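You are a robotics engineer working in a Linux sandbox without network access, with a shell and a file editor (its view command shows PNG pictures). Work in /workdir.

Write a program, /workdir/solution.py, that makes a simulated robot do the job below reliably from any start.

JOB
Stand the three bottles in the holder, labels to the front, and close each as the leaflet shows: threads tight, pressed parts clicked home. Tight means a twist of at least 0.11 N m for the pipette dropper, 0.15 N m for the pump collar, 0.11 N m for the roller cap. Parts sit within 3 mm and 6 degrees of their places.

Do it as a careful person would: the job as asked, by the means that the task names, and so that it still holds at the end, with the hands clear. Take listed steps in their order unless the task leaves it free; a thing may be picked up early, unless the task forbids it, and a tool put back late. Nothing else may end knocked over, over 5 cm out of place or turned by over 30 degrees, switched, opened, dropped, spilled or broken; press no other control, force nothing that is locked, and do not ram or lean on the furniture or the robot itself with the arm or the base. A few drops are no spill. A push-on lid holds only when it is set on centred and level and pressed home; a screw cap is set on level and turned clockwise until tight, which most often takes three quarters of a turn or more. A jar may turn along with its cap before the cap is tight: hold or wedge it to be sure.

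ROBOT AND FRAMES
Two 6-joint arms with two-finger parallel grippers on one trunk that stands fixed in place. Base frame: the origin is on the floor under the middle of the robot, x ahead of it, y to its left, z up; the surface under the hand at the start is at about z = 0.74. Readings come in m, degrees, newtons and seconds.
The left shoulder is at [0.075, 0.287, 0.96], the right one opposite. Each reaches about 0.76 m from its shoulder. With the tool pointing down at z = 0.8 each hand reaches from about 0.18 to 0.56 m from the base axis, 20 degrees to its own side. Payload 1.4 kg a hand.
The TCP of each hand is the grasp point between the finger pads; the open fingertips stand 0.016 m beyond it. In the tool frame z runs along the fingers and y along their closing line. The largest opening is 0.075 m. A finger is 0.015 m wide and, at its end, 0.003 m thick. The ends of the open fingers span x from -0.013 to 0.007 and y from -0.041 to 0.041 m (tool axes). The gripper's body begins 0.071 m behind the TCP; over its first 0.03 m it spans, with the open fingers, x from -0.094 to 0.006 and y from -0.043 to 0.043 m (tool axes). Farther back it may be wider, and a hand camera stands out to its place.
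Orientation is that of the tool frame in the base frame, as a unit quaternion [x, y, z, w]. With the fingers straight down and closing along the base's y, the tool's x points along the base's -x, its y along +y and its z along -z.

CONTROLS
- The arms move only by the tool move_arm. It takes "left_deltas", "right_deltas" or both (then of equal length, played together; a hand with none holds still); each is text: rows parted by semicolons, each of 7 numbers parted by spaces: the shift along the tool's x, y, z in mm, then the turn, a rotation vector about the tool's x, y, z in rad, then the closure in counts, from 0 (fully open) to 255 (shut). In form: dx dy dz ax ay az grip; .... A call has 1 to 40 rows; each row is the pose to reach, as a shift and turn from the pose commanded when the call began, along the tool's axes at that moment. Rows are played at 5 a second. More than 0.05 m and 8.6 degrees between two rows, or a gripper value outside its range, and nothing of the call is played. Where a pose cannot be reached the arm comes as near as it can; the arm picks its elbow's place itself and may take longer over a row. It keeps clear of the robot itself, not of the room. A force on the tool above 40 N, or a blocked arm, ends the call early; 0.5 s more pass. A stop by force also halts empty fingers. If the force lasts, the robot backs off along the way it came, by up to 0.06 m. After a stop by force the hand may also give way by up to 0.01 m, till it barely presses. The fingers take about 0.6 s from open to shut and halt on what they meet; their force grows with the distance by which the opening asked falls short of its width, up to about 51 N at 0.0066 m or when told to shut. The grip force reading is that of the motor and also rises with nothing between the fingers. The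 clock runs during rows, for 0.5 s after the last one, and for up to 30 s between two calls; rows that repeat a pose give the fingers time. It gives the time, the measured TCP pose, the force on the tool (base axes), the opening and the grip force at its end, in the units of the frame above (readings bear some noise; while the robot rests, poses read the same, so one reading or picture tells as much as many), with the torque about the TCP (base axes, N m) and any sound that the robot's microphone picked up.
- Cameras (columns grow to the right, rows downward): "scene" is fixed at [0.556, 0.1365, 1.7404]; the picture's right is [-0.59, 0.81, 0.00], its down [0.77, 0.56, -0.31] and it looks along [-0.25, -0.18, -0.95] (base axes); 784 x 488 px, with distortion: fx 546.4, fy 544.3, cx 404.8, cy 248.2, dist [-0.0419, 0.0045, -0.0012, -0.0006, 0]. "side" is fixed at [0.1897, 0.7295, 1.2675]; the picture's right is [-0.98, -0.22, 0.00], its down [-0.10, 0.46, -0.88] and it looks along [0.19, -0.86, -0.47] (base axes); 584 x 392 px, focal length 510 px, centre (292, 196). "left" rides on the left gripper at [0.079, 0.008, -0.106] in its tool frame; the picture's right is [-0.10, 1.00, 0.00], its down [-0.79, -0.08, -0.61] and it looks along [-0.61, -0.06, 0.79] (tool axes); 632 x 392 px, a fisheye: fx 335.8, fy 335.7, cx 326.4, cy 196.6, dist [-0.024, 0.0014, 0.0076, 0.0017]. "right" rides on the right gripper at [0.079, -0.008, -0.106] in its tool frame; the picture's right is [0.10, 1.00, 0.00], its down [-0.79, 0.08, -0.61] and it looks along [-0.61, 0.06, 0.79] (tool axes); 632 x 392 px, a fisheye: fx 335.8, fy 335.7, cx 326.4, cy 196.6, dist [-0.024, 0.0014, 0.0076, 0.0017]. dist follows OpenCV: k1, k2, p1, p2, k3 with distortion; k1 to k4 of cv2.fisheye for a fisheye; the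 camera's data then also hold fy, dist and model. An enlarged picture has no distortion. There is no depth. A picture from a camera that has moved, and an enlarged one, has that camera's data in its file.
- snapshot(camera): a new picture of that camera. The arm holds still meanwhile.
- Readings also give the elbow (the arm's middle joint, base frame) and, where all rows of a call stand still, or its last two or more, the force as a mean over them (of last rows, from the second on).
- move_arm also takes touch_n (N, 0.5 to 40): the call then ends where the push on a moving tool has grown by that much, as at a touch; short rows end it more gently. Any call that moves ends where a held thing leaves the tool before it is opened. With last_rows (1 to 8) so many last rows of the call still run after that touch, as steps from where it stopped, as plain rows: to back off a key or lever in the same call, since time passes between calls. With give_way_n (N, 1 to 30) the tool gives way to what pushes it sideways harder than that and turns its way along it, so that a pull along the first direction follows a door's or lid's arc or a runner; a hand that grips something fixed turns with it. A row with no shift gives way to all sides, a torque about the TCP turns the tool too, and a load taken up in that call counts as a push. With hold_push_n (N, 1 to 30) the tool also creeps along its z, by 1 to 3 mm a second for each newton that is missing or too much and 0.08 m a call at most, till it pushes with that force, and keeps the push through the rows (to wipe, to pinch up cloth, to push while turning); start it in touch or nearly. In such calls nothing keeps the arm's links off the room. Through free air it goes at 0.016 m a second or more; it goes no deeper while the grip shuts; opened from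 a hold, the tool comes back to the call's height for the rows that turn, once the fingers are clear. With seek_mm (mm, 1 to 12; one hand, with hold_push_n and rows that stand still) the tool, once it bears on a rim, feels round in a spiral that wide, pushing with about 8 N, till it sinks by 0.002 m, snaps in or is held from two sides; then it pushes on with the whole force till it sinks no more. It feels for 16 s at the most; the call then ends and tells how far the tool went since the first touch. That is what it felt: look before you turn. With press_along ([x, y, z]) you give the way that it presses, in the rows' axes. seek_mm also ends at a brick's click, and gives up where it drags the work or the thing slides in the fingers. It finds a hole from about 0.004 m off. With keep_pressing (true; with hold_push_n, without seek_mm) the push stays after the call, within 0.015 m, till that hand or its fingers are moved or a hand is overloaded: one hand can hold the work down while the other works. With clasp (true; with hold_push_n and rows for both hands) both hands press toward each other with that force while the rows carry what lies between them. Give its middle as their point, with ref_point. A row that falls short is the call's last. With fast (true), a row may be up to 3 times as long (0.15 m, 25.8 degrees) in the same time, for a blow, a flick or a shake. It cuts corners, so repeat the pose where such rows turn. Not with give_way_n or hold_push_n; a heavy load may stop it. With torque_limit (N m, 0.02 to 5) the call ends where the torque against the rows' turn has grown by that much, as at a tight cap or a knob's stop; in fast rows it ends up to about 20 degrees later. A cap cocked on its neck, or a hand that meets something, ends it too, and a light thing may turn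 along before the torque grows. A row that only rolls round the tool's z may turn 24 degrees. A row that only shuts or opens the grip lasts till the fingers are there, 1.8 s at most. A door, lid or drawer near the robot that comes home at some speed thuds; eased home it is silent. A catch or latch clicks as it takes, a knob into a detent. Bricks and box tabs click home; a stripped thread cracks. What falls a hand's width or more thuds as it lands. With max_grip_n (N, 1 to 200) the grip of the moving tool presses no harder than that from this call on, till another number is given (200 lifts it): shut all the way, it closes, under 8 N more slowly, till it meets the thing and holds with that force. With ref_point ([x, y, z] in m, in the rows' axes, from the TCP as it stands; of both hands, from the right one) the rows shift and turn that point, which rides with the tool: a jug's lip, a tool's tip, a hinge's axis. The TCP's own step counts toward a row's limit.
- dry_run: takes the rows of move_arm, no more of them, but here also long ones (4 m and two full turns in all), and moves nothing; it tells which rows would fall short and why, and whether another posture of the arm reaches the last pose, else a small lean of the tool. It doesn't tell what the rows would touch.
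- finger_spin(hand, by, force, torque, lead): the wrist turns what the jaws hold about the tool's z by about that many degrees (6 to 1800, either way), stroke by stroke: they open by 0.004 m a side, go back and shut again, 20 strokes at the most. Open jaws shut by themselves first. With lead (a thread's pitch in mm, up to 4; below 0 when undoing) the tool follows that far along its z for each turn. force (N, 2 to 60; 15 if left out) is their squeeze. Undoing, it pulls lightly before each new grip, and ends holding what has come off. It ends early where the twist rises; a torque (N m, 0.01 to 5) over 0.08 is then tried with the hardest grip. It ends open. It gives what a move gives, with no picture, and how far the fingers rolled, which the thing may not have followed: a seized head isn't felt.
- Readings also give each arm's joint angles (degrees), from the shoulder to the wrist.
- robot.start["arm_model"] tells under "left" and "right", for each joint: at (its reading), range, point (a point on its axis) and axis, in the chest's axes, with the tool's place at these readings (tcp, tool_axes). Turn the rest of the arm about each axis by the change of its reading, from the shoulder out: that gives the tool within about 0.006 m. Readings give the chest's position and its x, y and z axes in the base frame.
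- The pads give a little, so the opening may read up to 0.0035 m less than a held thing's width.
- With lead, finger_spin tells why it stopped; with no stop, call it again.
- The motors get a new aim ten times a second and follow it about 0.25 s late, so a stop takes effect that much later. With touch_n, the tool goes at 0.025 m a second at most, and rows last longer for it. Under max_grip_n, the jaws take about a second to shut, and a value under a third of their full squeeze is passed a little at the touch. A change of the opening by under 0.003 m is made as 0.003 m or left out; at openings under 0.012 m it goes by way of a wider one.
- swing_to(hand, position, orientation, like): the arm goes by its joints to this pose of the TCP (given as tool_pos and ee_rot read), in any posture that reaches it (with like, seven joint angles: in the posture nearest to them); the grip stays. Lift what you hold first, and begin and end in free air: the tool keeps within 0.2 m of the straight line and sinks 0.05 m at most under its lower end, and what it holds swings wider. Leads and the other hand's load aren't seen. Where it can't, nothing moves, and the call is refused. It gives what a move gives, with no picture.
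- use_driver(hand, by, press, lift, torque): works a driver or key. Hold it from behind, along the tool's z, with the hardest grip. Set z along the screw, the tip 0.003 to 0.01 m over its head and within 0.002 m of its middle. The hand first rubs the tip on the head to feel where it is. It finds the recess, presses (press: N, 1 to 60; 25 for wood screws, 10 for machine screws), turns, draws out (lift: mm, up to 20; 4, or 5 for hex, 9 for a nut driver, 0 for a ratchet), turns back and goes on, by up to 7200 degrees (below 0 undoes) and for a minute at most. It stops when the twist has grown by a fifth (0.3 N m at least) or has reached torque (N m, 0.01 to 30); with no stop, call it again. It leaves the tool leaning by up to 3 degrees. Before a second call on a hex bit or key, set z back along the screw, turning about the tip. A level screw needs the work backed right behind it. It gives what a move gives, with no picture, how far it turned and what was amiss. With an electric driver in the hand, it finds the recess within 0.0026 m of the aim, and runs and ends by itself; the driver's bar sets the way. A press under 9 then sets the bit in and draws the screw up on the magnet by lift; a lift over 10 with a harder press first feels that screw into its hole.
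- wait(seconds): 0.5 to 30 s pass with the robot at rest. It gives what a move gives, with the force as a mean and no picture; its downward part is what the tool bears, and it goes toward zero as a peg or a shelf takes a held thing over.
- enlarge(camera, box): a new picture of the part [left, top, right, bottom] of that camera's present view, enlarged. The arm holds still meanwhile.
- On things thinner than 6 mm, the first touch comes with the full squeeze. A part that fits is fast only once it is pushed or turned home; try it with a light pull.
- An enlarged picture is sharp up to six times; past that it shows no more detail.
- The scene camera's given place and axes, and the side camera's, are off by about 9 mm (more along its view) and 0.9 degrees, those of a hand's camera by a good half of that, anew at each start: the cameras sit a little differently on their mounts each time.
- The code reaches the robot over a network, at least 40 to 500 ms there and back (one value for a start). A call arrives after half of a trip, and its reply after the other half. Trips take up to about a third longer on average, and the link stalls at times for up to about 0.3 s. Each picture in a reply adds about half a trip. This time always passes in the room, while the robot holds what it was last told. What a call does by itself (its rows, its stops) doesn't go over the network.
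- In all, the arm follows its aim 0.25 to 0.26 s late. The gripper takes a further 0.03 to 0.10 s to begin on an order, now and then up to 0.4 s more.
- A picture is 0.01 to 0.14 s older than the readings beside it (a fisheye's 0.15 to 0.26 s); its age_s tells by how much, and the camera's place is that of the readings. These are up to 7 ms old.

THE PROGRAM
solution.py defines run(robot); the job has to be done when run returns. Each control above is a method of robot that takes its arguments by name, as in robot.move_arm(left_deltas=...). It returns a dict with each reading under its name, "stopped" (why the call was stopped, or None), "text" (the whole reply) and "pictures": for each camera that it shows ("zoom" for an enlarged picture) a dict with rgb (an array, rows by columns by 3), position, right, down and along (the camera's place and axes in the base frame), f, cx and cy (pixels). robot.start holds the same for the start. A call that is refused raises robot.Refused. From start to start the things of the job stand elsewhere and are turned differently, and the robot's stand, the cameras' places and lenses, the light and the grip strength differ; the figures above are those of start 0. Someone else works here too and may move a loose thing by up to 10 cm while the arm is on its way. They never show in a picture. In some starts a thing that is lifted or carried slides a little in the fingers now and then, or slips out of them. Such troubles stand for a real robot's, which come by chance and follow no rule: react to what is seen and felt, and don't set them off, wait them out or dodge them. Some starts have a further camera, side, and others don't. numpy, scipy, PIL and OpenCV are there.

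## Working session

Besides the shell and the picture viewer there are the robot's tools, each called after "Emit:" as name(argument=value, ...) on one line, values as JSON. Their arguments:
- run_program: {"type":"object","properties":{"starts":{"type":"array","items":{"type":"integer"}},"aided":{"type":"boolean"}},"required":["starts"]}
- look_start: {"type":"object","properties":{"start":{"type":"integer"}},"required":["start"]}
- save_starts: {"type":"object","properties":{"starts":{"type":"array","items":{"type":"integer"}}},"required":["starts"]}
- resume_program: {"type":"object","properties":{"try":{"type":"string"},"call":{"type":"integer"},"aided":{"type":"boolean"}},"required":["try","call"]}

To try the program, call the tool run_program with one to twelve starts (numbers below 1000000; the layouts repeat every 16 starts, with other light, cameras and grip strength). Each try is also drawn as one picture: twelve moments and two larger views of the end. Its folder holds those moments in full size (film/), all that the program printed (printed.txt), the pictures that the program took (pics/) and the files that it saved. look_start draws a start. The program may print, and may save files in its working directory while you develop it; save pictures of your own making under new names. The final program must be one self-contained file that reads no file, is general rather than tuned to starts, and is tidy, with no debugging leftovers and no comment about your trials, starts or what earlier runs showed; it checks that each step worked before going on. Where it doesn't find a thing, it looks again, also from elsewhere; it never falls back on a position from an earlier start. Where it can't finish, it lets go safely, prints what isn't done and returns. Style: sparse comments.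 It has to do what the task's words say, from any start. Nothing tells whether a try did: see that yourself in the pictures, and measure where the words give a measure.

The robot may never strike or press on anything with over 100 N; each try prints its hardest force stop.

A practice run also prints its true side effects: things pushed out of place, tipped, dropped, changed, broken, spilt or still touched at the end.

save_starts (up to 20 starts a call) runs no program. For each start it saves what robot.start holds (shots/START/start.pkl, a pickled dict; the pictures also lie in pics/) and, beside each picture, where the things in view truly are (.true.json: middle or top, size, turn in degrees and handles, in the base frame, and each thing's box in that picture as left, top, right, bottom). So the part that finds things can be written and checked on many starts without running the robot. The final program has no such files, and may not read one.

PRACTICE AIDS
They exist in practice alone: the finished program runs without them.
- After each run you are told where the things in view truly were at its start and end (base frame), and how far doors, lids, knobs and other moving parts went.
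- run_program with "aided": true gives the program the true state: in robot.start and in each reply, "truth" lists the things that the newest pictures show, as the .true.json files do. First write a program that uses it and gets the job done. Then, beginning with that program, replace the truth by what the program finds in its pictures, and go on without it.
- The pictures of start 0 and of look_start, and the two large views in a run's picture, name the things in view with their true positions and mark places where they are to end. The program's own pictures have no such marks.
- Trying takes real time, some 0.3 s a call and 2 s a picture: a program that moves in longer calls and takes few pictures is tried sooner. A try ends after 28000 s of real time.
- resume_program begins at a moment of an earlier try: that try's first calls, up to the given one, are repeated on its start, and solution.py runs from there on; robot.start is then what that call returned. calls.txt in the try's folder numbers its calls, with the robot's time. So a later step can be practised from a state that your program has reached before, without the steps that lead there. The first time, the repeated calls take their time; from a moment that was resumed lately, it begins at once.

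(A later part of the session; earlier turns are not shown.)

View /workdir/v/a.jpg

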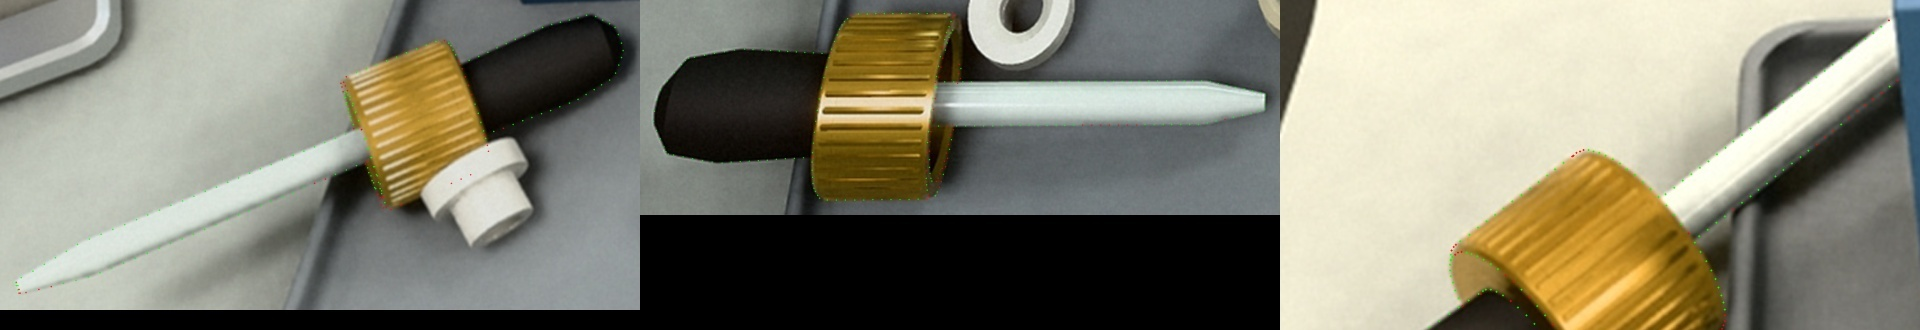

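```bash
cd /workdir && wc -l src/*.py && cat src/a_base.py src/b_shapes.py src/c_vision.py
```

```text
  174 src/a_base.py
  181 src/b_shapes.py
  190 src/c_vision.py
  164 src/d_belief.py
   68 src/e_things.py
  157 src/f_arm.py
  143 src/g_plan.py
   74 src/h_cell.py
  178 src/i_find.py
  223 src/j_hands.py
   71 src/k_job.py
 1623 total
"""Stands three show bottles in their holder and closes them as the leaflet shows."""
import cv2
import numpy as np
from scipy import ndimage
from scipy.linalg import block_diag
from scipy.spatial import cKDTree
from scipy.spatial.transform import Rotation
import pickle, time, os  #D

# Lengths are in millimetres and angles in radians; poses are 4x4 matrices.
DEG = np.pi / 180
UP = np.array([0.0, 0.0, 1.0])
TABLE = 740.0
FINGERS_DOWN = np.diag([-1.0, 1.0, -1.0])

DBG = dict(text=[], pics=[], reads=[], calls=0, npic=0, draw=[])  #D
def dbg(*a):  #D
    np.set_printoptions(precision=2, suppress=True, linewidth=200)  #D
    with open('log.txt', 'a') as f: print('[%d]' % DBG['calls'], *[('%.3f' % x if isinstance(x, (float, np.floating)) else x) for x in a], file=f)  #D
def dump(kind, x):  #D
    with open('log.pkl', 'ab') as f: pickle.dump((kind, DBG['calls'], x), f)  #D


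class Failed(Exception):
    pass


# ---------------------------------------------------------------- geometry

def rot(v):
    return cv2.Rodrigues(np.asarray(v, float).reshape(3, 1))[0]


def rotvec(R):
    return Rotation.from_matrix(R[:3, :3]).as_rotvec()


def rot_z(a):
    return rot([0, 0, a])


def pose(p=(0, 0, 0), R=None):
    T = np.eye(4)
    T[:3, 3] = p
    if R is not None:
        T[:3, :3] = R
    return T


def inv(T):
    return pose(-T[:3, :3].T @ T[:3, 3], T[:3, :3].T)


def apply(T, P):
    return np.asarray(P, float) @ T[:3, :3].T + T[:3, 3]


def shifted(T, d):
    return pose(T[:3, 3] + d, T[:3, :3])


def raised(T, h):
    return shifted(T, h * UP)


def turned(T, v, about):
    R = rot(v)
    return pose(about - R @ about, R) @ T


def between(A, B, s):
    v = rotvec(B[:3, :3] @ A[:3, :3].T)
    return pose(A[:3, 3] + s * (B[:3, 3] - A[:3, 3]), rot(s * v) @ A[:3, :3])


def twist(T):
    return np.r_[T[:3, 3], rotvec(T)]


def from_twist(x):
    return pose(x[:3], rot(x[3:]))


def adjoint(T):
    A = np.zeros((6, 6))
    A[:3, :3] = A[3:, 3:] = T[:3, :3]
    A[:3, 3:] = np.cross(T[:3, 3], T[:3, :3].T).T
    return A


def norm(v):
    return float(np.linalg.norm(v))


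def unit(v):
    v = np.asarray(v, float)
    return v / np.maximum(np.linalg.norm(v, axis=-1, keepdims=True), 1e-12)


def wrap(a):
    return (a + np.pi) % (2 * np.pi) - np.pi


def bearing(v):
    return float(np.arctan2(v[1], v[0]))


def tool_pose(p, heading, lean=0.0):
    """Fingers down, the camera looking along heading; lean swings the fingertips that way."""
    return pose(p, rot_z(heading) @ rot([0, -lean, 0]) @ FINGERS_DOWN)


# ---------------------------------------------------------------- kinematics

class Chain:
    """One arm: base yaw, three pitch joints, wrist yaw and roll, with the same signs for both arms."""

    def __init__(self, model, chest):
        live = [i for i, a in enumerate(model["axis"]) if any(a)]
        self.live = live
        self.zero = np.array([0, 0, 90, 90, 90, 0]) * DEG
        at = np.array(model["at"])[live] * DEG
        self.points = (np.array(model["point"])[live] + chest) * 1000
        self.axes = unit(np.array(model["axis"])[live])
        self.rest = pose((np.array(model["tcp"]) + chest) * 1000, np.array(model["tool_axes"]).T)
        rest, self.points, axes = self.frames(self.zero - at)
        self.rest = pose(rest[:3, 3], FINGERS_DOWN)
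        self.sign = np.sign(axes.sum(1))
        self.axes = np.abs(np.round(axes))
        ends = (np.array(model["range"])[live] * DEG - self.zero[:, None]) * self.sign[:, None]
        self.low, self.high = ends.min(1), ends.max(1)
        self.base = self.points[0]

    def joints(self, reading):
        return (np.array(reading)[self.live] * DEG - self.zero) * self.sign

    def frames(self, q):
        T, points, axes = np.eye(4), [], []
        for p, a, angle in zip(self.points, self.axes, q):
            points.append(apply(T, p))
            axes.append(T[:3, :3] @ a)
            R = rot(a * angle)
            T = T @ pose(p - R @ p, R)
        return T @ self.rest, np.array(points), np.array(axes)

    def fk(self, q):
        return self.frames(q)[0]

    def jacobian(self, q):
        T, points, axes = self.frames(q)
        return np.vstack([np.cross(axes, T[:3, 3] - points).T, axes.T])

    def ik(self, T):
        P = self.points
        wrist0 = np.array([P[5, 0], P[5, 1], P[4, 2]])
        wrist = apply(T @ inv(self.rest), wrist0) - P[0]
        yaw = bearing(wrist)
        R = rot_z(-yaw) @ T[:3, :3] @ FINGERS_DOWN
        pitch, side = np.arctan2(R[0, 2], R[2, 2]), -np.arcsin(np.clip(R[1, 2], -1, 1))
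        roll = np.arctan2(R[1, 0], R[1, 1])
        d = rot_z(-yaw) @ wrist + P[0] - rot([0, pitch, 0]) @ (wrist0 - P[3]) - P[1]
        upper, fore = P[2] - P[1], P[3] - P[2]
        a, b = norm(upper), norm(fore)
        c = (d[0] ** 2 + d[2] ** 2 - a * a - b * b) / (2 * a * b)
        if abs(c) > 1:
            return None
        bend = np.arccos(c)
        shoulder = np.arctan2(d[0], d[2]) - np.arctan2(b * np.sin(bend), a + b * c)
        elbow = bend - np.arctan2(fore[0], fore[2])
        return np.array([yaw, shoulder, elbow, pitch - shoulder - elbow, side, roll])

    def room(self, q):
        """How far the joints are from their ends and the elbow from being stretched."""
        return float(min((q - self.low).min(), (self.high - q).min(), q[2] + 62 * DEG))
# ---------------------------------------------------------------- solids
# A solid gives the points and tangents of the edges that an eye may see, and tells what lies in it.

def line_points(a, b, step, trim=0.0):
    a, b = np.asarray(a, float), np.asarray(b, float)
    length = norm(b - a)
    n = max(1, int(round(length / step)))
    s = trim + (np.arange(n) + 0.5) / n * (length - 2 * trim)
    t = (b - a) / length
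    return a + s[:, None] * t, np.tile(t, (n, 1))


def stacked(pieces):
    pieces = list(pieces) or [(np.zeros((0, 3)), np.zeros((0, 3)))]
    return np.vstack([p for p, _ in pieces]), np.vstack([t for _, t in pieces])


def bounds(solid):
    """The middle and the radius of a ball round the solid."""
    hull = solid.hull()
    middle = (hull.min(0) + hull.max(0)) / 2
    return middle, float(np.linalg.norm(hull - middle, axis=1).max())


class Lathe:
    """A solid of revolution. Its outline is (r, z) pairs, anticlockwise; a third entry marks a smooth corner."""

    def __init__(self, *outline):
        self.rz = np.array([p[:2] for p in outline], float)
        self.smooth = [len(p) > 2 for p in outline]
        d = np.roll(self.rz, -1, 0) - self.rz
        self.normals = unit(np.c_[d[:, 1], -d[:, 0]])
        self.foot = self.rz[:, 1].min() - 1
        cells = np.round((self.rz - [0, self.foot]) * 10).astype(np.int32)
        grid = np.zeros(cells.max(0)[::-1] + 10, np.uint8)
        cv2.fillPoly(grid, [cells], 1)
        self.grid = cv2.erode(grid, np.ones((5, 5), np.uint8)) > 0

    def inside(self, P):
        i = np.clip((P[..., 2] - self.foot) * 10 + 0.5, 0, self.grid.shape[0] - 1).astype(int)
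        j = np.clip(np.hypot(P[..., 0], P[..., 1]) * 10 + 0.5, 0, self.grid.shape[1] - 1).astype(int)
        return self.grid[i, j]

    def edges(self, eye, step):
        out, away, toward = [], norm(eye[:2]) + 1e-9, bearing(eye)
        for i, (r, z) in enumerate(self.rz):
            if r > 0:
                n = max(10, int(2 * np.pi * r / step))
                a = toward + (np.arange(n) + 0.5) * 2 * np.pi / n
                if self.smooth[i]:
                    facing = [nr * (away * np.cos(a - toward) - r) + nz * (eye[2] - z)
                              for nr, nz in (self.normals[i - 1], self.normals[i])]
                    a = a[facing[0] * facing[1] < 0]
                out.append((np.c_[r * np.cos(a), r * np.sin(a), z + 0 * a], np.c_[-np.sin(a), np.cos(a), 0 * a]))
            nr, nz = self.normals[i]
            r2, z2 = self.rz[(i + 1) % len(self.rz)]
            c = (nr * r - nz * (eye[2] - z)) / (nr * away) if nr > 0.1 else 2
            if abs(c) < 1 and np.hypot(r2 - r, z2 - z) > 0.5 * step:
                for a in toward + np.arccos(c) * np.array([-1, 1]):
                    out.append(line_points([r * np.cos(a), r * np.sin(a), z],
                                           [r2 * np.cos(a), r2 * np.sin(a), z2], step))
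        return stacked(out)

    def hull(self):
        a = np.arange(12) * np.pi / 6
        return np.vstack([np.c_[r * np.cos(a), r * np.sin(a), z + 0 * a] for r, z in self.rz])

    def skin(self):
        rings = []
        for a, b in zip(self.rz, np.roll(self.rz, -1, 0)):
            for r, z in np.linspace(a, b, int(norm(b - a) / 5) + 1, endpoint=False):
                t = np.linspace(0, 2 * np.pi, int(1.5 * r) + 1, endpoint=False)
                rings.append(np.c_[r * np.cos(t), r * np.sin(t), z + 0 * t])
        return np.vstack(rings)


class Box:
    """A box; with rounded edges only its outline is seen."""

    def __init__(self, low, high, radius=0.0):
        self.middle = (np.array(low, float) + high) / 2
        self.half = np.array(high, float) - self.middle - radius
        self.radius = radius

    def depth(self, P):
        d = np.abs(P - self.middle) - self.half
        if not self.radius:
            return -d.max(-1)
        return self.radius - np.linalg.norm(np.maximum(d, 0), axis=-1)

    def inside(self, P):
        return self.depth(P) > 0.1

    def edges(self, eye, step):
        out, axes = [], np.eye(3)
        for k in np.flatnonzero(self.half > 0.5):
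            i, j = (k + 1) % 3, (k + 2) % 3
            for si, sj in ((1, 1), (1, -1), (-1, 1), (-1, -1)):
                if (si < 0 and not self.half[i]) or (sj < 0 and not self.half[j]):
                    continue
                p = self.middle + si * self.half[i] * axes[i] + sj * self.half[j] * axes[j]
                if self.radius:
                    v = eye - p
                    turn = np.arccos(min(1.0, self.radius / np.hypot(v[i], v[j])))
                    a = wrap(np.arctan2(sj * v[j], si * v[i]) + np.array([-turn, turn]))
                    a = a[(a >= 0) & (a <= np.pi / 2)]
                    if not len(a):
                        continue
                    p = p + self.radius * (si * np.cos(a[0]) * axes[i] + sj * np.sin(a[0]) * axes[j])
                out.append(line_points(p - self.half[k] * axes[k], p + self.half[k] * axes[k], step, 0.4))
        return stacked(out)

    def hull(self):
        signs = np.array([[x, y, z] for x in (-1, 1) for y in (-1, 1) for z in (-1, 1)])
        return self.middle + signs * (self.half + self.radius)

    def skin(self):
        half = self.half + self.radius
        P = np.stack(np.meshgrid(*(np.linspace(-1, 1, int(h / 4) + 2) for h in half)), -1).reshape(-1, 3)
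        return self.middle + P[np.abs(P).max(1) == 1] * half


class Union:
    """Solids, each at a pose of its own if one is given, less some box-shaped hollows."""

    def __init__(self, *members, hollows=()):
        self.members = [m if isinstance(m, tuple) else (m, np.eye(4)) for m in members]
        self.hollows = hollows

    def inside(self, P):
        hit = np.zeros(P.shape[:-1], bool)
        for solid, T in self.members:
            hit |= solid.inside(apply(inv(T), P))
        for hollow in self.hollows:
            hit &= hollow.depth(P) < -0.1
        return hit

    def edges(self, eye, step):
        out = [hollow.edges(eye, step) for hollow in self.hollows]
        for solid, T in self.members:
            P, t = solid.edges(apply(inv(T), eye), step)
            out.append((apply(T, P), t @ T[:3, :3].T))
        return stacked(out)

    def hull(self):
        return np.vstack([apply(T, solid.hull()) for solid, T in self.members])

    def skin(self):
        return np.vstack([apply(T, solid.skin()) for solid, T in self.members])


class Fingers:
    """Both fingers in the tool's frame, at an opening."""

    # Corners of one finger, with y counted from its tip's inner face.
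    OUTER = np.array([[6.12, 3.11, 14.28], [6.12, 7.82, -12.04], [6.12, 24.03, -51.0]])
    BACK = np.array([[-13.46, -0.1, 6.12], [-47.12, 1.96, -30.6]])
    TIP = np.array([[6.12, 0.0, 15.81], [6.12, 2.55, 15.81]])

    def __init__(self, width, margin=0.0):
        self.margin = margin
        self.width = 1.02 * width

    def inside(self, P):
        x, y, z = P[..., 0], np.abs(P[..., 1]) - self.width / 2, P[..., 2]
        outer = np.interp(z, self.OUTER[::-1, 2], self.OUTER[::-1, 1])
        inner = np.interp(z, self.BACK[::-1, 2], self.BACK[::-1, 1])
        back = np.interp(z, [-55, -30, 16], [-94, -48, -6])
        m = self.margin - 0.3
        finger = (y > inner - min(m, 0.1)) & (y < outer + m) & (x > back - 1.4 * m) & (z < self.TIP[0, 2] + m)
        body = (z < -60 + m) & (x > -94 - m) & (np.abs(P[..., 1]) < np.maximum(43, self.width / 2 + 22) + m)
        return (finger | body) & (x < self.OUTER[0, 0] + m)

    def edges(self, eye, step):
        lines = [self.OUTER[:2], self.OUTER[1:], self.BACK, self.TIP]
        gap = np.array([0, self.width / 2, 0])
        return stacked(line_points((a + gap) * [1, s, 1], (b + gap) * [1, s, 1], step * share, trim)
                       for (a, b), share, trim in zip(lines, (1, 1.5, 2, 0.15), (2, 3, 2, 0.7)) for s in (-1, 1))

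    def hull(self):
        return Box([-46, -self.width / 2 - 24, -50], [6, self.width / 2 + 24, 16]).hull()
# ---------------------------------------------------------------- seeing

RAY_STEPS = np.cumsum(0.4 * 1.075 ** np.arange(48))


class Fit:
    """A pose in the camera's frame, what the picture tells of it, and the share of its edges that were found,
    in all and on its weakest side."""

    def __init__(self, T, info, hits, outward):
        self.T, self.info, self.count = T, info, len(hits)
        self.support = float(hits.sum() / max(self.count, 1))
        sides = np.arange(8) * np.pi / 4
        weights = np.maximum(outward @ [np.cos(sides), np.sin(sides)], 0) ** 6
        self.weakest = float(((hits @ weights + 0.3) / (weights.sum(0) + 1))[weights.sum(0) > 2].min(initial=self.support))


class View:
    """An undistorted picture. Poses that its methods take are in the camera's frame."""

    def __init__(self, rgb, f, centre, camera):
        self.rgb, self.f, self.centre, self.camera = np.asarray(rgb, np.float32), f, centre, camera
        self.size = np.array(self.rgb.shape[1::-1])
        self.maps = {}
        self.soft = cv2.GaussianBlur(self.rgb, (0, 0), 1.0)
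        self.gx = cv2.Sobel(self.soft, cv2.CV_32F, 1, 0, scale=0.125)
        self.gy = cv2.Sobel(self.soft, cv2.CV_32F, 0, 1, scale=0.125)
        slope = np.sqrt((self.gx ** 2 + self.gy ** 2).sum(2))
        self.grain = max(0.35, float(np.percentile(slope[::4, ::4], 40)))

    def reduced(self, k):
        """The picture k times smaller, in which only strong edges count."""
        if k > 1 and -k not in self.maps:
            rgb = cv2.resize(self.rgb[:self.size[1] // k * k, :self.size[0] // k * k], None, fx=1 / k, fy=1 / k, interpolation=cv2.INTER_AREA)
            small = View(rgb, self.f / k, (self.centre + 0.5) / k - 0.5, self.camera)
            small.grain = max(small.grain, 0.005 * float(np.percentile(rgb, 80)))
            self.maps[-k] = small
        return self.maps.get(-k, self)

    def project(self, P):
        return P[..., :2] / np.maximum(P[..., 2:], 1.0) * self.f + self.centre

    def rays(self, uv):
        uv = (np.asarray(uv, float) - self.centre) / self.f
        return np.concatenate([uv, np.ones_like(uv[..., :1])], -1)

    def on_level(self, uv, z):
        d = self.rays(uv) @ self.camera[:3, :3].T
        return self.camera[:3, 3] + d * (z - self.camera[2, 3]) / np.minimum(d[..., 2:], -1e-6)

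    def shows(self, uv, border=4):
        return ((uv > border) & (uv < self.size - 1 - border)).all(-1)

    def sample(self, image, uv):
        uv = np.asarray(uv, np.float32)
        flat = uv.reshape(len(uv), -1, 2)
        got = cv2.remap(image, flat[..., 0], flat[..., 1], cv2.INTER_LINEAR, borderMode=cv2.BORDER_REPLICATE)
        return got.reshape(uv.shape[:-1] + image.shape[2:])

    def hidden(self, P, blockers):
        hit = np.zeros(len(P), bool)
        for solid, T in blockers:
            middle, radius = bounds(solid)
            near = (np.linalg.norm(np.cross(unit(P), apply(T, middle)), axis=1) < radius) & ~hit
            path = P[near, None] - unit(P[near])[:, None] * RAY_STEPS[:, None]
            hit[near] = solid.inside(apply(inv(T), path)).any(1)
        return hit

    def visible_edges(self, solid, T, blockers=(), gap=5.0, whole=False):
        P, t = solid.edges(inv(T)[:3, 3], gap * norm(T[:3, 3]) / self.f)
        Q = apply(T, P)
        keep = (self.shows(self.project(Q)) | whole) & (Q[:, 2] > 20)
        keep &= np.linalg.norm(np.cross(unit(Q), t @ T[:3, :3].T), axis=1) > 0.25
        keep[keep] = ~self.hidden(Q[keep], [(solid, T), *blockers])
        return P[keep], t[keep]

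    def outline(self, P, t, T):
        Q = apply(T, P)
        uv = self.project(Q)
        along = unit(self.project(Q + 0.05 * t @ T[:3, :3].T) - uv)
        return Q, uv, np.c_[-along[:, 1], along[:, 0]]

    def nearest_edges(self, uv, n, reach):
        """Along each normal: the offset of the likeliest edge, and how clear that edge is."""
        s = np.arange(-reach - 1, reach + 1.01, 0.5)
        at = uv[:, None] + s[:, None] * n[:, None]
        side = np.c_[n[:, 1], -n[:, 0]][:, None]
        gx = sum(self.sample(self.gx, at + k * side) for k in (-1.5, 0, 1.5)) / 3
        gy = sum(self.sample(self.gy, at + k * side) for k in (-1.5, 0, 1.5)) / 3
        nx, ny = n[:, 0, None, None], n[:, 1, None, None]
        across = np.linalg.norm(gx * nx + gy * ny, axis=2)
        askew = np.linalg.norm(gy * nx - gx * ny, axis=2)
        a, b, c = across[:, :-4], across[:, 2:-2], across[:, 4:]
        peak = (b >= across[:, 1:-3]) & (b > across[:, 3:-1]) & (askew[:, 2:-2] < 0.5 * b)
        clear = np.where(peak, b ** 2 / (b ** 2 + (3 * self.grain) ** 2), 0)
        best = (clear * b ** 0.25 * np.exp(-0.7 * (s[2:-2] / reach) ** 2)).argmax(1)
        rows = np.arange(len(uv))
        a, b, c = a[rows, best], b[rows, best], c[rows, best]
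        shift = np.clip(0.5 * (c - a) / np.maximum(2 * b - a - c, 1e-6), -0.6, 0.6)
        return s[2:-2][best] + shift, clear[rows, best]

    def refine(self, solid, T, prior, mean=None, blockers=(), reach=6.0, gap=4.0):
        """Moves the solid until its edges lie on those of the picture."""
        mean = T if mean is None else mean
        for k, r in enumerate(np.r_[np.geomspace(reach, 2.0, 6), 2.0]):
            if k % 3 == 0:
                P, t = self.visible_edges(solid, T, blockers, gap)
            if len(P) < 8:
                return Fit(T, np.zeros((6, 6)), np.zeros(0), np.zeros((0, 2)))
            Q, uv, n = self.outline(P, t, T)
            off, clear = self.nearest_edges(uv, n, r)
            g = np.c_[n, -(n * Q[:, :2]).sum(1) / Q[:, 2]] * self.f / Q[:, 2:] @ T[:3, :3]
            J = np.c_[g, np.cross(P, g)]
            pull, x = twist(inv(T) @ mean), np.zeros(6)
            for scale in (r / 2, r / 3, r / 4):
                w = clear / (1 + ((off - J @ x) / scale) ** 2) ** 2 * min(1.0, 40 / len(P)) / (0.15 * r) ** 2
                info = J.T @ (w[:, None] * J)
                x = np.linalg.solve(info + prior, J.T @ (w * off) + prior @ pull)
            T = T @ from_twist(x)
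        outward = n * np.sign(((uv - uv.mean(0)) * n).sum(1))[:, None]
        return Fit(T, info, clear * np.exp(-0.5 * ((off - J @ x) / 0.8) ** 2), outward)

    def edge_maps(self, slack):
        """For each of twelve directions: how clear an edge lies within slack pixels."""
        if slack not in self.maps:
            xx, xy, yy = (self.gx ** 2).sum(2), (self.gx * self.gy).sum(2), (self.gy ** 2).sum(2)
            total = xx + yy + 1e-6
            clear = total / (total + (4 * self.grain) ** 2 + 0.5 * cv2.GaussianBlur(total, (0, 0), 2.5))
            disc = cv2.getStructuringElement(cv2.MORPH_ELLIPSE, (2 * slack + 1,) * 2)
            maps = []
            for a in np.arange(12) * np.pi / 12:
                c, s = np.float32(np.cos(a)), np.float32(np.sin(a))
                share = np.square(np.square(np.square((xx * c * c + 2 * xy * c * s + yy * s * s) / total)))
                m = cv2.GaussianBlur(cv2.dilate(clear * share, disc), (0, 0), 0.5 * slack + 0.3)
                m[[0, -1]] = m[:, [0, -1]] = 0.15
                maps.append(m)
            self.maps[slack] = np.array(maps)
        return self.maps[slack]

    def match(self, solid, T, shifts, slack, blockers=(), most=120, whole=False):
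        """How well the solid's edges agree with the picture for each of many shifts of it."""
        P, t = self.visible_edges(solid, T, blockers, max(4.0, 4 * bounds(solid)[1] * self.f / norm(T[:3, 3]) / most), whole)
        if len(P) < 8:
            return np.zeros(len(shifts))
        some = np.unique(np.linspace(0, len(P) - 1, most).astype(int))
        Q, _, n = self.outline(P[some], t[some], T)
        which = np.round(np.arctan2(n[:, 1], n[:, 0]) * 12 / np.pi).astype(int) % 12
        uv = np.clip(self.project(Q + shifts[:, None]) + 0.5, 0, self.size - 1).astype(int)
        return self.edge_maps(slack)[which, uv[..., 1], uv[..., 0]].mean(1)

    def search(self, solid, T, cov, blockers=(), tries=3):
        """Fits the solid at the places that match best among those that the covariance allows."""
        middle, radius = bounds(solid)
        centre = apply(T, middle)
        ray, pixel = unit(centre), centre[2] / self.f
        side = unit(np.cross([0, 1, 0], ray))
        axes = np.array([side, np.cross(ray, side), ray])
        A = axes @ T[:3, :3] @ adjoint(pose(-middle))[:3]
        S = A @ cov @ A.T
        slope = np.linalg.solve(S[:2, :2], S[:2, 2])
        within = 3.5 * np.sqrt(np.diag(S)[:2]) + 2.0
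        slack = int(np.clip(round(within.max() / pixel / 25), 1, 4))
        step = max(1.5 * slack * pixel, within.max() / 30)
        deep = step * norm(centre) / radius
        grid = np.stack(np.meshgrid(*(np.arange(-int(w / s), int(w / s) + 1) * s for w, s in (
            (within[0], step), (within[1], step), (3 * np.sqrt(S[2, 2] - slope @ S[:2, 2]), deep)))), -1)
        grid[..., 2] += grid[..., :2] @ slope
        shifts = grid.reshape(-1, 3) @ axes
        values, ways = np.linalg.eigh(cov[3:, 3:] * ([[1, 1, 0], [1, 1, 0], [0, 0, 0]] if isinstance(solid, Lathe) else 1))
        turns = [np.zeros(3)]
        for sigma, way in zip(np.sqrt(values[1:]), ways.T[1:]):
            n = min(2, int(sigma * radius / pixel / (3 + 2 * slack)))
            turns = [v + way * k * 2 * sigma / (n + 0.5) for v in turns for k in range(-n, n + 1)]
        starts = [T @ turned(np.eye(4), v, middle) for v in turns]
        score = np.array([self.match(solid, start, shifts, slack, blockers).reshape(grid.shape[:3]) for start in starts])
        tops = np.flatnonzero((score == ndimage.maximum_filter(score, (1, 3, 3, 3))) & (score >= 0.85 * score.max()))
        tops = tops[np.argsort(-score.ravel()[tops])[:tries]]
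        prior = np.linalg.inv(2 * cov)
        fits = [self.refine(solid, shifted(starts[i // len(shifts)], shifts[i % len(shifts)]), prior, T, blockers, 4.0 + slack)
                for i in tops]
        return max(fits, key=lambda fit: fit.support)


def as_view(picture):
    return View(picture["rgb"], float(picture["f"]), np.array([picture["cx"], picture["cy"]]) - 0.5, camera_pose(picture))


def camera_pose(picture):
    axes = np.array([picture["right"], picture["down"], picture["along"]], float).T
    return pose(np.array(picture["position"], float) * 1000, Rotation.from_matrix(axes).as_matrix())
```

```bash
cd /workdir && cat src/d_belief.py src/e_things.py src/f_arm.py
```

```text
# ---------------------------------------------------------------- keeping track

def doubt(xy, z, tilt, yaw):
    """The covariance of a pose in its own frame, from millimetres and degrees."""
    return np.diag(np.array([xy, xy, z, tilt * DEG, tilt * DEG, yaw * DEG]) ** 2)


def about(T, point, cov):
    """A covariance that is given in the room's axes at a point, as one of the pose T."""
    A = adjoint(inv(T) @ pose(point))
    return A @ cov @ A.T


class Belief:
    """One Kalman filter over the poses of the arms, their cameras and the things."""

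    def __init__(self):
        self.frames = []
        self.cov = np.zeros((0, 0))
        self.room = Frame(self, None, np.eye(4), np.zeros((6, 6)))

    def add(self, frame, cov):
        self.frames.append(frame)
        self.cov = block_diag(self.cov, cov)
        return slice(len(self.cov) - len(cov), len(self.cov))

    def relative(self, a, b):
        """The pose of b in a, its derivative by the state, and its covariance."""
        T = b.pose()
        H = adjoint(inv(T)) @ (b.jacobian() - a.jacobian())
        return inv(a.pose()) @ T, H, H @ self.cov @ H.T

    def update(self, H, info, pull):
        gain = self.cov @ H.T @ np.linalg.inv(np.eye(len(H)) + info @ H @ self.cov @ H.T)
        self.cov = self.cov - gain @ info @ H @ self.cov
        self.cov = (self.cov + self.cov.T) / 2
        step = gain @ pull
        for frame in self.frames:
            frame.correct(step[frame.at])

    def assume(self, H, residual, sigma):
        info = np.diag(1 / np.square(sigma))
        self.update(H, info, info @ residual)


class Frame:
    """An uncertain pose that rides on a parent."""

    def __init__(self, belief, parent, local, cov):
        self.belief, self.parent, self.local = belief, parent, local
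        self.at = belief.add(self, cov)

    def pose(self):
        return self.local if self.parent is None else self.parent.pose() @ self.local

    def place(self):
        return self.pose()[:3, 3]

    def jacobian(self):
        J = np.zeros((6, len(self.belief.cov))) if self.parent is None else self.parent.jacobian()
        J[:, self.at] += adjoint(self.pose())
        return J

    def correct(self, step):
        self.local = self.local @ from_twist(step)

    def loosen(self, cov):
        self.belief.cov[self.at, self.at] += cov

    def put(self, parent, local, cov):
        self.parent, self.local = parent, local
        self.belief.cov[self.at] = self.belief.cov[:, self.at] = 0
        self.loosen(cov)

    def attach(self, parent):
        """Changes the parent and keeps all that is known."""
        self.local, H, _ = self.belief.relative(parent, self)
        self.parent = parent
        A = np.eye(len(self.belief.cov))
        A[self.at] = H
        self.belief.cov = A @ self.belief.cov @ A.T

    def rename_axes(self, R):
        self.local, A = self.local @ pose(R=R), np.eye(len(self.belief.cov))
        A[self.at, self.at] = adjoint(pose(R=R.T))
        self.belief.cov = A @ self.belief.cov @ A.T


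class Size:
    """By what share something looks bigger than its solid. One picture can't tell that from its being nearer."""

    def __init__(self, belief, sigma):
        self.share = 0.0
        self.at = belief.add(self, np.array([[sigma ** 2]]))

    def correct(self, step):
        self.share += step[0]


class Joints(Frame):
    """An arm's end. Each joint is read off by a lasting error and by one that wanders as the arm moves."""

    LASTING = np.array([1.2, 1.2, 1.2, 2.0, 2.0, 2.0]) * DEG
    WANDERING = np.array([0.13, 0.12, 0.12, 0.3, 0.45, 0.3]) * DEG

    def __init__(self, belief, chain, q):
        self.chain, self.q, self.errors = chain, q, np.zeros(12)
        self.foot = Frame(belief, belief.room, pose(chain.base), doubt(2, 3, 0.3, 0.3))
        super().__init__(belief, self.foot, None, np.diag(np.r_[self.LASTING, self.WANDERING] ** 2))

    def origin(self):
        return self.foot.pose() @ pose(-self.chain.base)

    def offsets(self):
        return self.errors[:6] + self.errors[6:]

    def pose(self):
        return self.origin() @ self.chain.fk(self.q + self.offsets())

    def jacobian(self):
        _, points, axes = self.chain.frames(self.q + self.offsets())
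        J = self.foot.jacobian()
        J[:, self.at] = np.tile(adjoint(self.origin()) @ np.c_[np.cross(points, axes), axes].T, 2)
        return J

    def correct(self, step):
        self.errors = self.errors + step

    def moved_to(self, q, jolt=0.0):
        keep = np.exp(-norm(q - self.q) / 0.7 - np.abs(q - self.q) / (8 * DEG) - jolt)
        loose, cov = slice(self.at.start + 6, self.at.stop), self.belief.cov
        cov[loose] *= keep[:, None]
        cov[:, loose] *= keep
        cov[loose, loose] += np.diag((1 - keep ** 2) * self.WANDERING ** 2)
        self.errors[6:] *= keep
        self.q = q


def measure(view, camera, frame, solid, blockers=(), least=0.5, learn=True):
    """Looks for the solid where the frame is thought to be and, if it is there, may correct the belief."""
    belief = frame.belief
    T, H, _ = belief.relative(camera, frame)
    H[:3, frame.size.at] += inv(T)[:3, 3:]
    T[:3, 3] /= 1 + frame.size.share
    cov = H @ belief.cov @ H.T + doubt(0.1, 0.1, 0.1, 0.1)
    middle, radius = bounds(solid)
    centre = apply(T, middle)
    if centre[2] < 30 or not view.shows(view.project(centre), -radius * view.f / centre[2] / 2):
        return None
    fit = view.search(solid, T, cov, blockers)
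    ray, pixel = unit(centre) @ T[:3, :3], centre[2] / view.f
    floor = doubt(0.2 * pixel, 0.2 * pixel, *[np.hypot(0.25 * pixel / radius / DEG, 0.08)] * 2)
    floor[:3, :3] += np.outer(ray, ray) * (norm(centre) * (0.25 * pixel / radius + 0.0008)) ** 2
    A, prior = adjoint(pose(middle)), np.linalg.inv(cov)
    soften = np.linalg.inv(np.eye(6) + fit.info @ A @ floor @ A.T)
    info, pull = soften @ fit.info, soften @ (fit.info + prior / 2) @ twist(inv(T) @ fit.T)
    step = np.linalg.solve(prior + info, pull)
    surprise = np.sqrt(step @ prior @ step)
    good = fit.support >= least and fit.count >= 15 and surprise < 7
    dbg('  fit', getattr(frame, 'name', 'fingers'), 'ok' if good else 'NO', 'sup %.2f n %d surprise %.1f' % (fit.support, fit.count, surprise), np.r_[step[:3], step[3:] / DEG], 'size %.2f%%' % (100 * frame.size.share))  #D
    DBG['draw'].append((solid, fit.T, good, blockers))  #D
    if good and learn:
        belief.update(H, info, pull)
    return fit if good else None
# ---------------------------------------------------------------- the things

TRAY_FLOOR, TRAY_HALF = TABLE + 4, np.array([85.7, 111.0])
POCKET_FLOOR, HOLDER_TOP, POCKET_PITCH = 14.0, 36.0, 65.0
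RACK_TOP = 64.0
FIXTURES = {"holder": TABLE, "rack": TRAY_FLOOR, "white tray": TRAY_FLOOR, "grey tray": TRAY_FLOOR}
SHOULDER, NECK_TOP = 62.4, 74.2
THREAD = 3.1 / (2 * np.pi)


def bottle_shape(neck, bore):
    return Union(Box([-17, -17, 0], [17, 17, SHOULDER], 3.2),
                 Lathe((bore, SHOULDER - 1), (neck, SHOULDER - 1), (neck, NECK_TOP), (bore, NECK_TOP)),
                 Box([-13.22, -17.15, 30.4], [13.22, -17.15, 58.2]))


def tray_shape():
    x, y = TRAY_HALF
    return Union(*[Box([6 - x, s * y, 6], [x - 6, s * y, 6]) for s in (-1, 1)],
                 *[Box([s * x, 6 - y, 6], [s * x, y - 6, 6]) for s in (-1, 1)])


def dome(r, z):
    return [(r * np.cos(a), z + r * np.sin(a), SMOOTH) for a in (0.4, 0.62, 0.85, 1.1, 1.35)] + [(0, z + r)]


SMOOTH = "smooth"
SHAPES = {
    "holder": Union(Box([-99.45, -36.45, 9.95], [99.45, 32.45, HOLDER_TOP]),
                    hollows=[Box([x - 17.95, -17.95, POCKET_FLOOR - 1.1], [x + 17.95, 17.95, HOLDER_TOP])
                             for x in (-POCKET_PITCH, 0, POCKET_PITCH)]),
    "rack": Union(Box([-62, -17.9, 0], [62, 17.9, RACK_TOP])),
    "white tray": tray_shape(),
    "grey tray": tray_shape(),
    "brown bottle": bottle_shape(9.0, 6.0),
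    "green bottle": bottle_shape(10.0, 6.8),
    "blue bottle": bottle_shape(8.0, 6.0),
    "wiper": Lathe((3.66, 0), (4.95, 0), (5.66, 1.0), (5.66, 8.3), (8.5, 8.3), (8.5, 13.25), (5.67, 13.25), (3.66, 11.25)),
    "dropper": Lathe((0, 0), (1.26, 0), (3.05, 10, SMOOTH), (3.05, 67.8), (9.3, 67.8), (9.3, 53.2), (12.7, 53.2),
                     (12.7, 70.8), (7.4, 70.8), (7.8, 88, SMOOTH), (6.6, 95, SMOOTH), (3.3, 99), (0, 99)),
    "pump": Lathe((0, -58), (1.5, -58), (1.5, -20), (4, -20), (4, 0), (10, 0), (10, 2.6), (6.63, 2.6), (6.63, 12.05),
                  (5.62, 13.05), (2.25, 13.05), (2.25, 20.6), (1.75, 21.1), (0, 21.1)),
    "collar": Lathe((11, 0), (13.1, 0), (13.1, 14.3), (7.17, 14.3), (7.17, 12), (11, 12)),
    "button": Lathe((0, 0), (7.05, 0), (7.05, 12.9), (6.07, 13.9), (0, 13.9)),
    "cover": Lathe((0, 0), (16.6, 0), (16.6, 46.8), (0, 46.8)),
    "ball": Lathe((0, 0), (5.0, 0), (5.72, 1.0), (5.72, 8.28), (7.5, 8.28), (7.5, 16.57), (6.0, 18.07), (4.62, 18.07),
                  *dome(4.72, 17.4)),
    "cap": Lathe((0, 0), (12, 0), (12, 29.55), (10.5, 31.05), (0, 31.05)),
}


class Thing(Frame):
    def __init__(self, belief, name):
        super().__init__(belief, belief.room, np.eye(4), np.zeros((6, 6)))
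        self.name, self.solid = name, SHAPES[name]
        self.skin = self.solid.skin()
        self.size = Size(belief, 0.002 if name == "holder" else 0.02 if "tray" in name else 0.01)
        self.known = False
        self.middle, self.radius = bounds(self.solid)

    def centre(self):
        return apply(self.pose(), self.middle)

    def top(self):
        return apply(self.pose(), self.solid.hull())[:, 2].max()

    def rides_on(self, frame):
        return self.parent is frame or (isinstance(self.parent, Thing) and self.parent.rides_on(frame))
# ---------------------------------------------------------------- the arms

# Half the width of each joint's dead band, and each joint's stiffness in N mm per radian.
FRICTION = np.array([0.35, 1.2, 1.0, 0.8, 0.6, 0.65]) * DEG
STIFFNESS = np.array([80.0, 80.0, 80.0, 10.0, 10.0, 10.0]) * 1000
LEAD = np.array([0.35, 1.45, 0.95, 1.0, 0.7, 0.65]) * DEG
SHOULDER_ONLY = np.eye(6)[1]
WIDEST = 75.0


class Arm:
    """One arm. Its moves are lists of joint angles, as read; the belief says where those truly put the hand."""

    def __init__(self, cell, side, start):
        self.cell, self.side = cell, side
        self.chain = Chain(start["arm_model"][side], np.array(start["chest position"]))
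        self.lens = start["pictures"][side]
        self.joints = Joints(cell.belief, self.chain, self.angles(start))
        self.mount = inv(self.chain.fk(self.q)) @ camera_pose(self.lens)
        self.tool = Frame(cell.belief, self.joints, np.eye(4), doubt(0.5, 0.7, 0.3, 0.3))
        self.tool.size = Size(cell.belief, 0.004)
        self.camera = Frame(cell.belief, self.tool, self.mount, doubt(4.5, 6.5, 0.7, 0.7))
        self.width = start[side + "_width"] * 1000
        self.opening = WIDEST
        self.aim = None
        self.sag = np.array([0, 0.2, 0.2, 0, 0, 0]) * DEG
        self.drift = {False: np.zeros(6), True: np.zeros(6)}
        self.held = None

    @property
    def q(self):
        return self.joints.q

    def angles(self, reply):
        """The joint readings, sharpened by the tool's reading."""
        q = self.chain.joints(reply[self.side + "_joint angles"])
        T, J = self.chain.fk(q), self.chain.jacobian(q)
        R = Rotation.from_quat(reply[self.side + "_ee_rot"]).as_matrix()
        off = np.r_[np.array(reply[self.side + "_tool_pos"]) * 1000 - T[:3, 3], rotvec(R @ T[:3, :3].T)]
        JW = J.T / np.repeat([0.07, 0.0008], 3) ** 2
        return q + np.linalg.solve(JW @ J + np.eye(6) / (0.035 * DEG) ** 2, JW @ off)

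    def note(self, reply):
        q = self.angles(reply)
        self.joints.moved_to(q, 0.03 * (np.abs(q - self.q).max() > 0.2 * DEG))
        self.width = reply[self.side + "_width"] * 1000
        self.force = np.array(reply[self.side + "_force"], float)
        self.torque = np.array(reply[self.side + "_wrist_torque"], float)

    def solve(self, T):
        """The joint readings at which the tool is truly at T."""
        q = self.chain.ik(inv(self.joints.origin()) @ T @ inv(self.tool.local))
        return None if q is None else q - self.joints.offsets()

    def tool_at(self, q):
        return self.joints.origin() @ self.chain.fk(q + self.joints.offsets()) @ self.tool.local

    def swing(self, q):
        T = self.chain.fk(q)
        self.cell.call("swing_to", hand=self.side, position=list(T[:3, 3] / 1000),
                       orientation=list(Rotation.from_matrix(T[:3, :3]).as_quat()))
        self.aim = q

    def play(self, aims, openings=None, **options):
        """Sends the motors through the aims, a row each, with more rows where a step is too long."""
        if self.aim is None:
            self.swing(self.q)
        rows, last = [], self.aim
        for q, opening in zip(aims, openings or [self.opening] * len(aims)):
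            step = twist(inv(self.chain.fk(last)) @ self.chain.fk(q))
            n = int(max(norm(step[:3]) / 47, norm(step[3:]) / (8.2 * DEG)) / (3 if options.get("fast") else 1)) + 1
            rows += [(last + (q - last) * (i + 1) / n, opening) for i in range(n)]
            last = q
        for first in range(0, len(rows), 40):
            back, text = inv(self.chain.fk(self.aim)), []
            for q, self.opening in rows[first:first + 40]:
                closure = round(255 * (1 - self.opening / WIDEST))
                text.append("%.3f %.3f %.3f %.6f %.6f %.6f %d" % (*twist(back @ self.chain.fk(q)), closure))
            self.aim = q
            reply = self.cell.call("move_arm", **{self.side + "_deltas": "; ".join(text)}, **options)
            dump('move', (self.side, np.array([r[0] for r in rows[first:first + 40]]), self.q, self.force, self.torque, self.width, options, reply['stopped']))  #D
            if reply["stopped"]:
                self.aim = None
                break
        return reply

    def led(self, path):
        """Aims that run ahead of each moving joint by its friction."""
        at, aim, aims = self.q, self.q, []
        for q in path:
            moves = np.abs(q - at) > 0.15 * DEG
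            aim = np.where(moves, q + LEAD * np.sign(q - at), aim)
            at = np.where(moves, q, at)
            aims.append(aim - self.sag)
        return aims

    def follow(self, path, **options):
        aims = self.led(path)
        if aims:
            self.play(aims + aims[-1:], **options)

    def settle(self, q, whole):
        """Rocks the wrist, or the whole arm, about q less and less, so that the joints stop amid their dead bands."""
        rocking = FRICTION * [0, whole, -whole, -1, 1, 0]
        sizes = np.linspace(3.8, 1.3, 20) if whole else np.linspace(3.0, 1.05, 14)
        middle = q - self.sag - self.drift[whole]
        self.play([middle + size * (-1) ** i * rocking for i, size in enumerate([*sizes, 0, 0])], fast=True)
        self.joints.moved_to(self.q, 0.4 * (rocking != 0))
        self.drift[whole] += 0.6 * np.clip(self.q - q, -0.7 * DEG, 0.7 * DEG) * (rocking != 0)
        dbg('  settle', whole, (self.q - q) / DEG)  #D

    def nudged(self, point, target, free):
        """Joint angles that bring a point of the tool to the target, or to its height, by some joints only."""
        q = self.q.copy()
        for _ in range(4):
            at = apply(self.tool_at(q), point)
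            J = np.array([apply(self.tool_at(q + 1e-4 * np.eye(6)[j]), point) - at for j in free]).T / 1e-4
            q[free] += np.linalg.lstsq(J[-len(free):], (target - at)[-len(free):], rcond=0.02)[0]
        return q

    def steps(self, a, b, step):
        """Joint angles evenly between two postures."""
        x = twist(inv(self.chain.fk(a)) @ self.chain.fk(b))
        n = int(max(norm(x[:3]) / step, norm(x[3:]) / (7.5 * DEG)) + 0.9)
        return [a + (b - a) * (i + 1) / n for i in range(n)]

    def line(self, T, step=12.0, start=None):
        """Joint angles along the straight way to T."""
        A = self.tool.pose() if start is None else start
        x = twist(inv(A) @ T)
        n = int(max(norm(x[:3]) / step, norm(x[3:]) / (6 * DEG))) + 1
        path = [self.solve(between(A, T, (i + 1) / n)) for i in range(n)]
        if any(q is None for q in path):
            raise Failed("the %s arm can't reach" % self.side)
        return path

    def load(self, q, force, torque=(0, 0, 0)):
        """How far the aims have to lie beyond q for the tool to push so."""
        return self.chain.jacobian(q).T @ np.r_[force, 1000 * np.asarray(torque, float)] / STIFFNESS

    def picture(self, point, span):
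        """An enlarged picture that is about span wide at the point."""
        x, y, z = apply(inv(self.camera.pose()), point)
        size = np.array(self.lens["rgb"].shape[1::-1])
        angle = np.arctan2(np.hypot(x, y), z)
        bent = angle * (1 + np.polyval([*self.lens["dist"][::-1], 0], angle ** 2))
        middle = self.lens["f"] * bent * unit([x, y]) + [self.lens["cx"], self.lens["cy"]]
        share = np.clip(2 * self.lens["f"] * np.arctan(span / 2 / norm([x, y, z])) / size[0], 1 / 6, 0.75)
        half = size * share / 2
        middle = np.clip(middle, half, size - half)
        reply = self.cell.call("enlarge", camera=self.side, box=[int(v) for v in (*(middle - half), *(middle + half))])
        view = as_view(reply["pictures"]["zoom"])
        q = self.chain.ik(view.camera @ inv(self.mount))
        if q is not None and np.abs(q - self.q).max() < 1.5 * DEG:
            self.joints.moved_to(q)
        view.camera = self.camera.pose()
        return view
```

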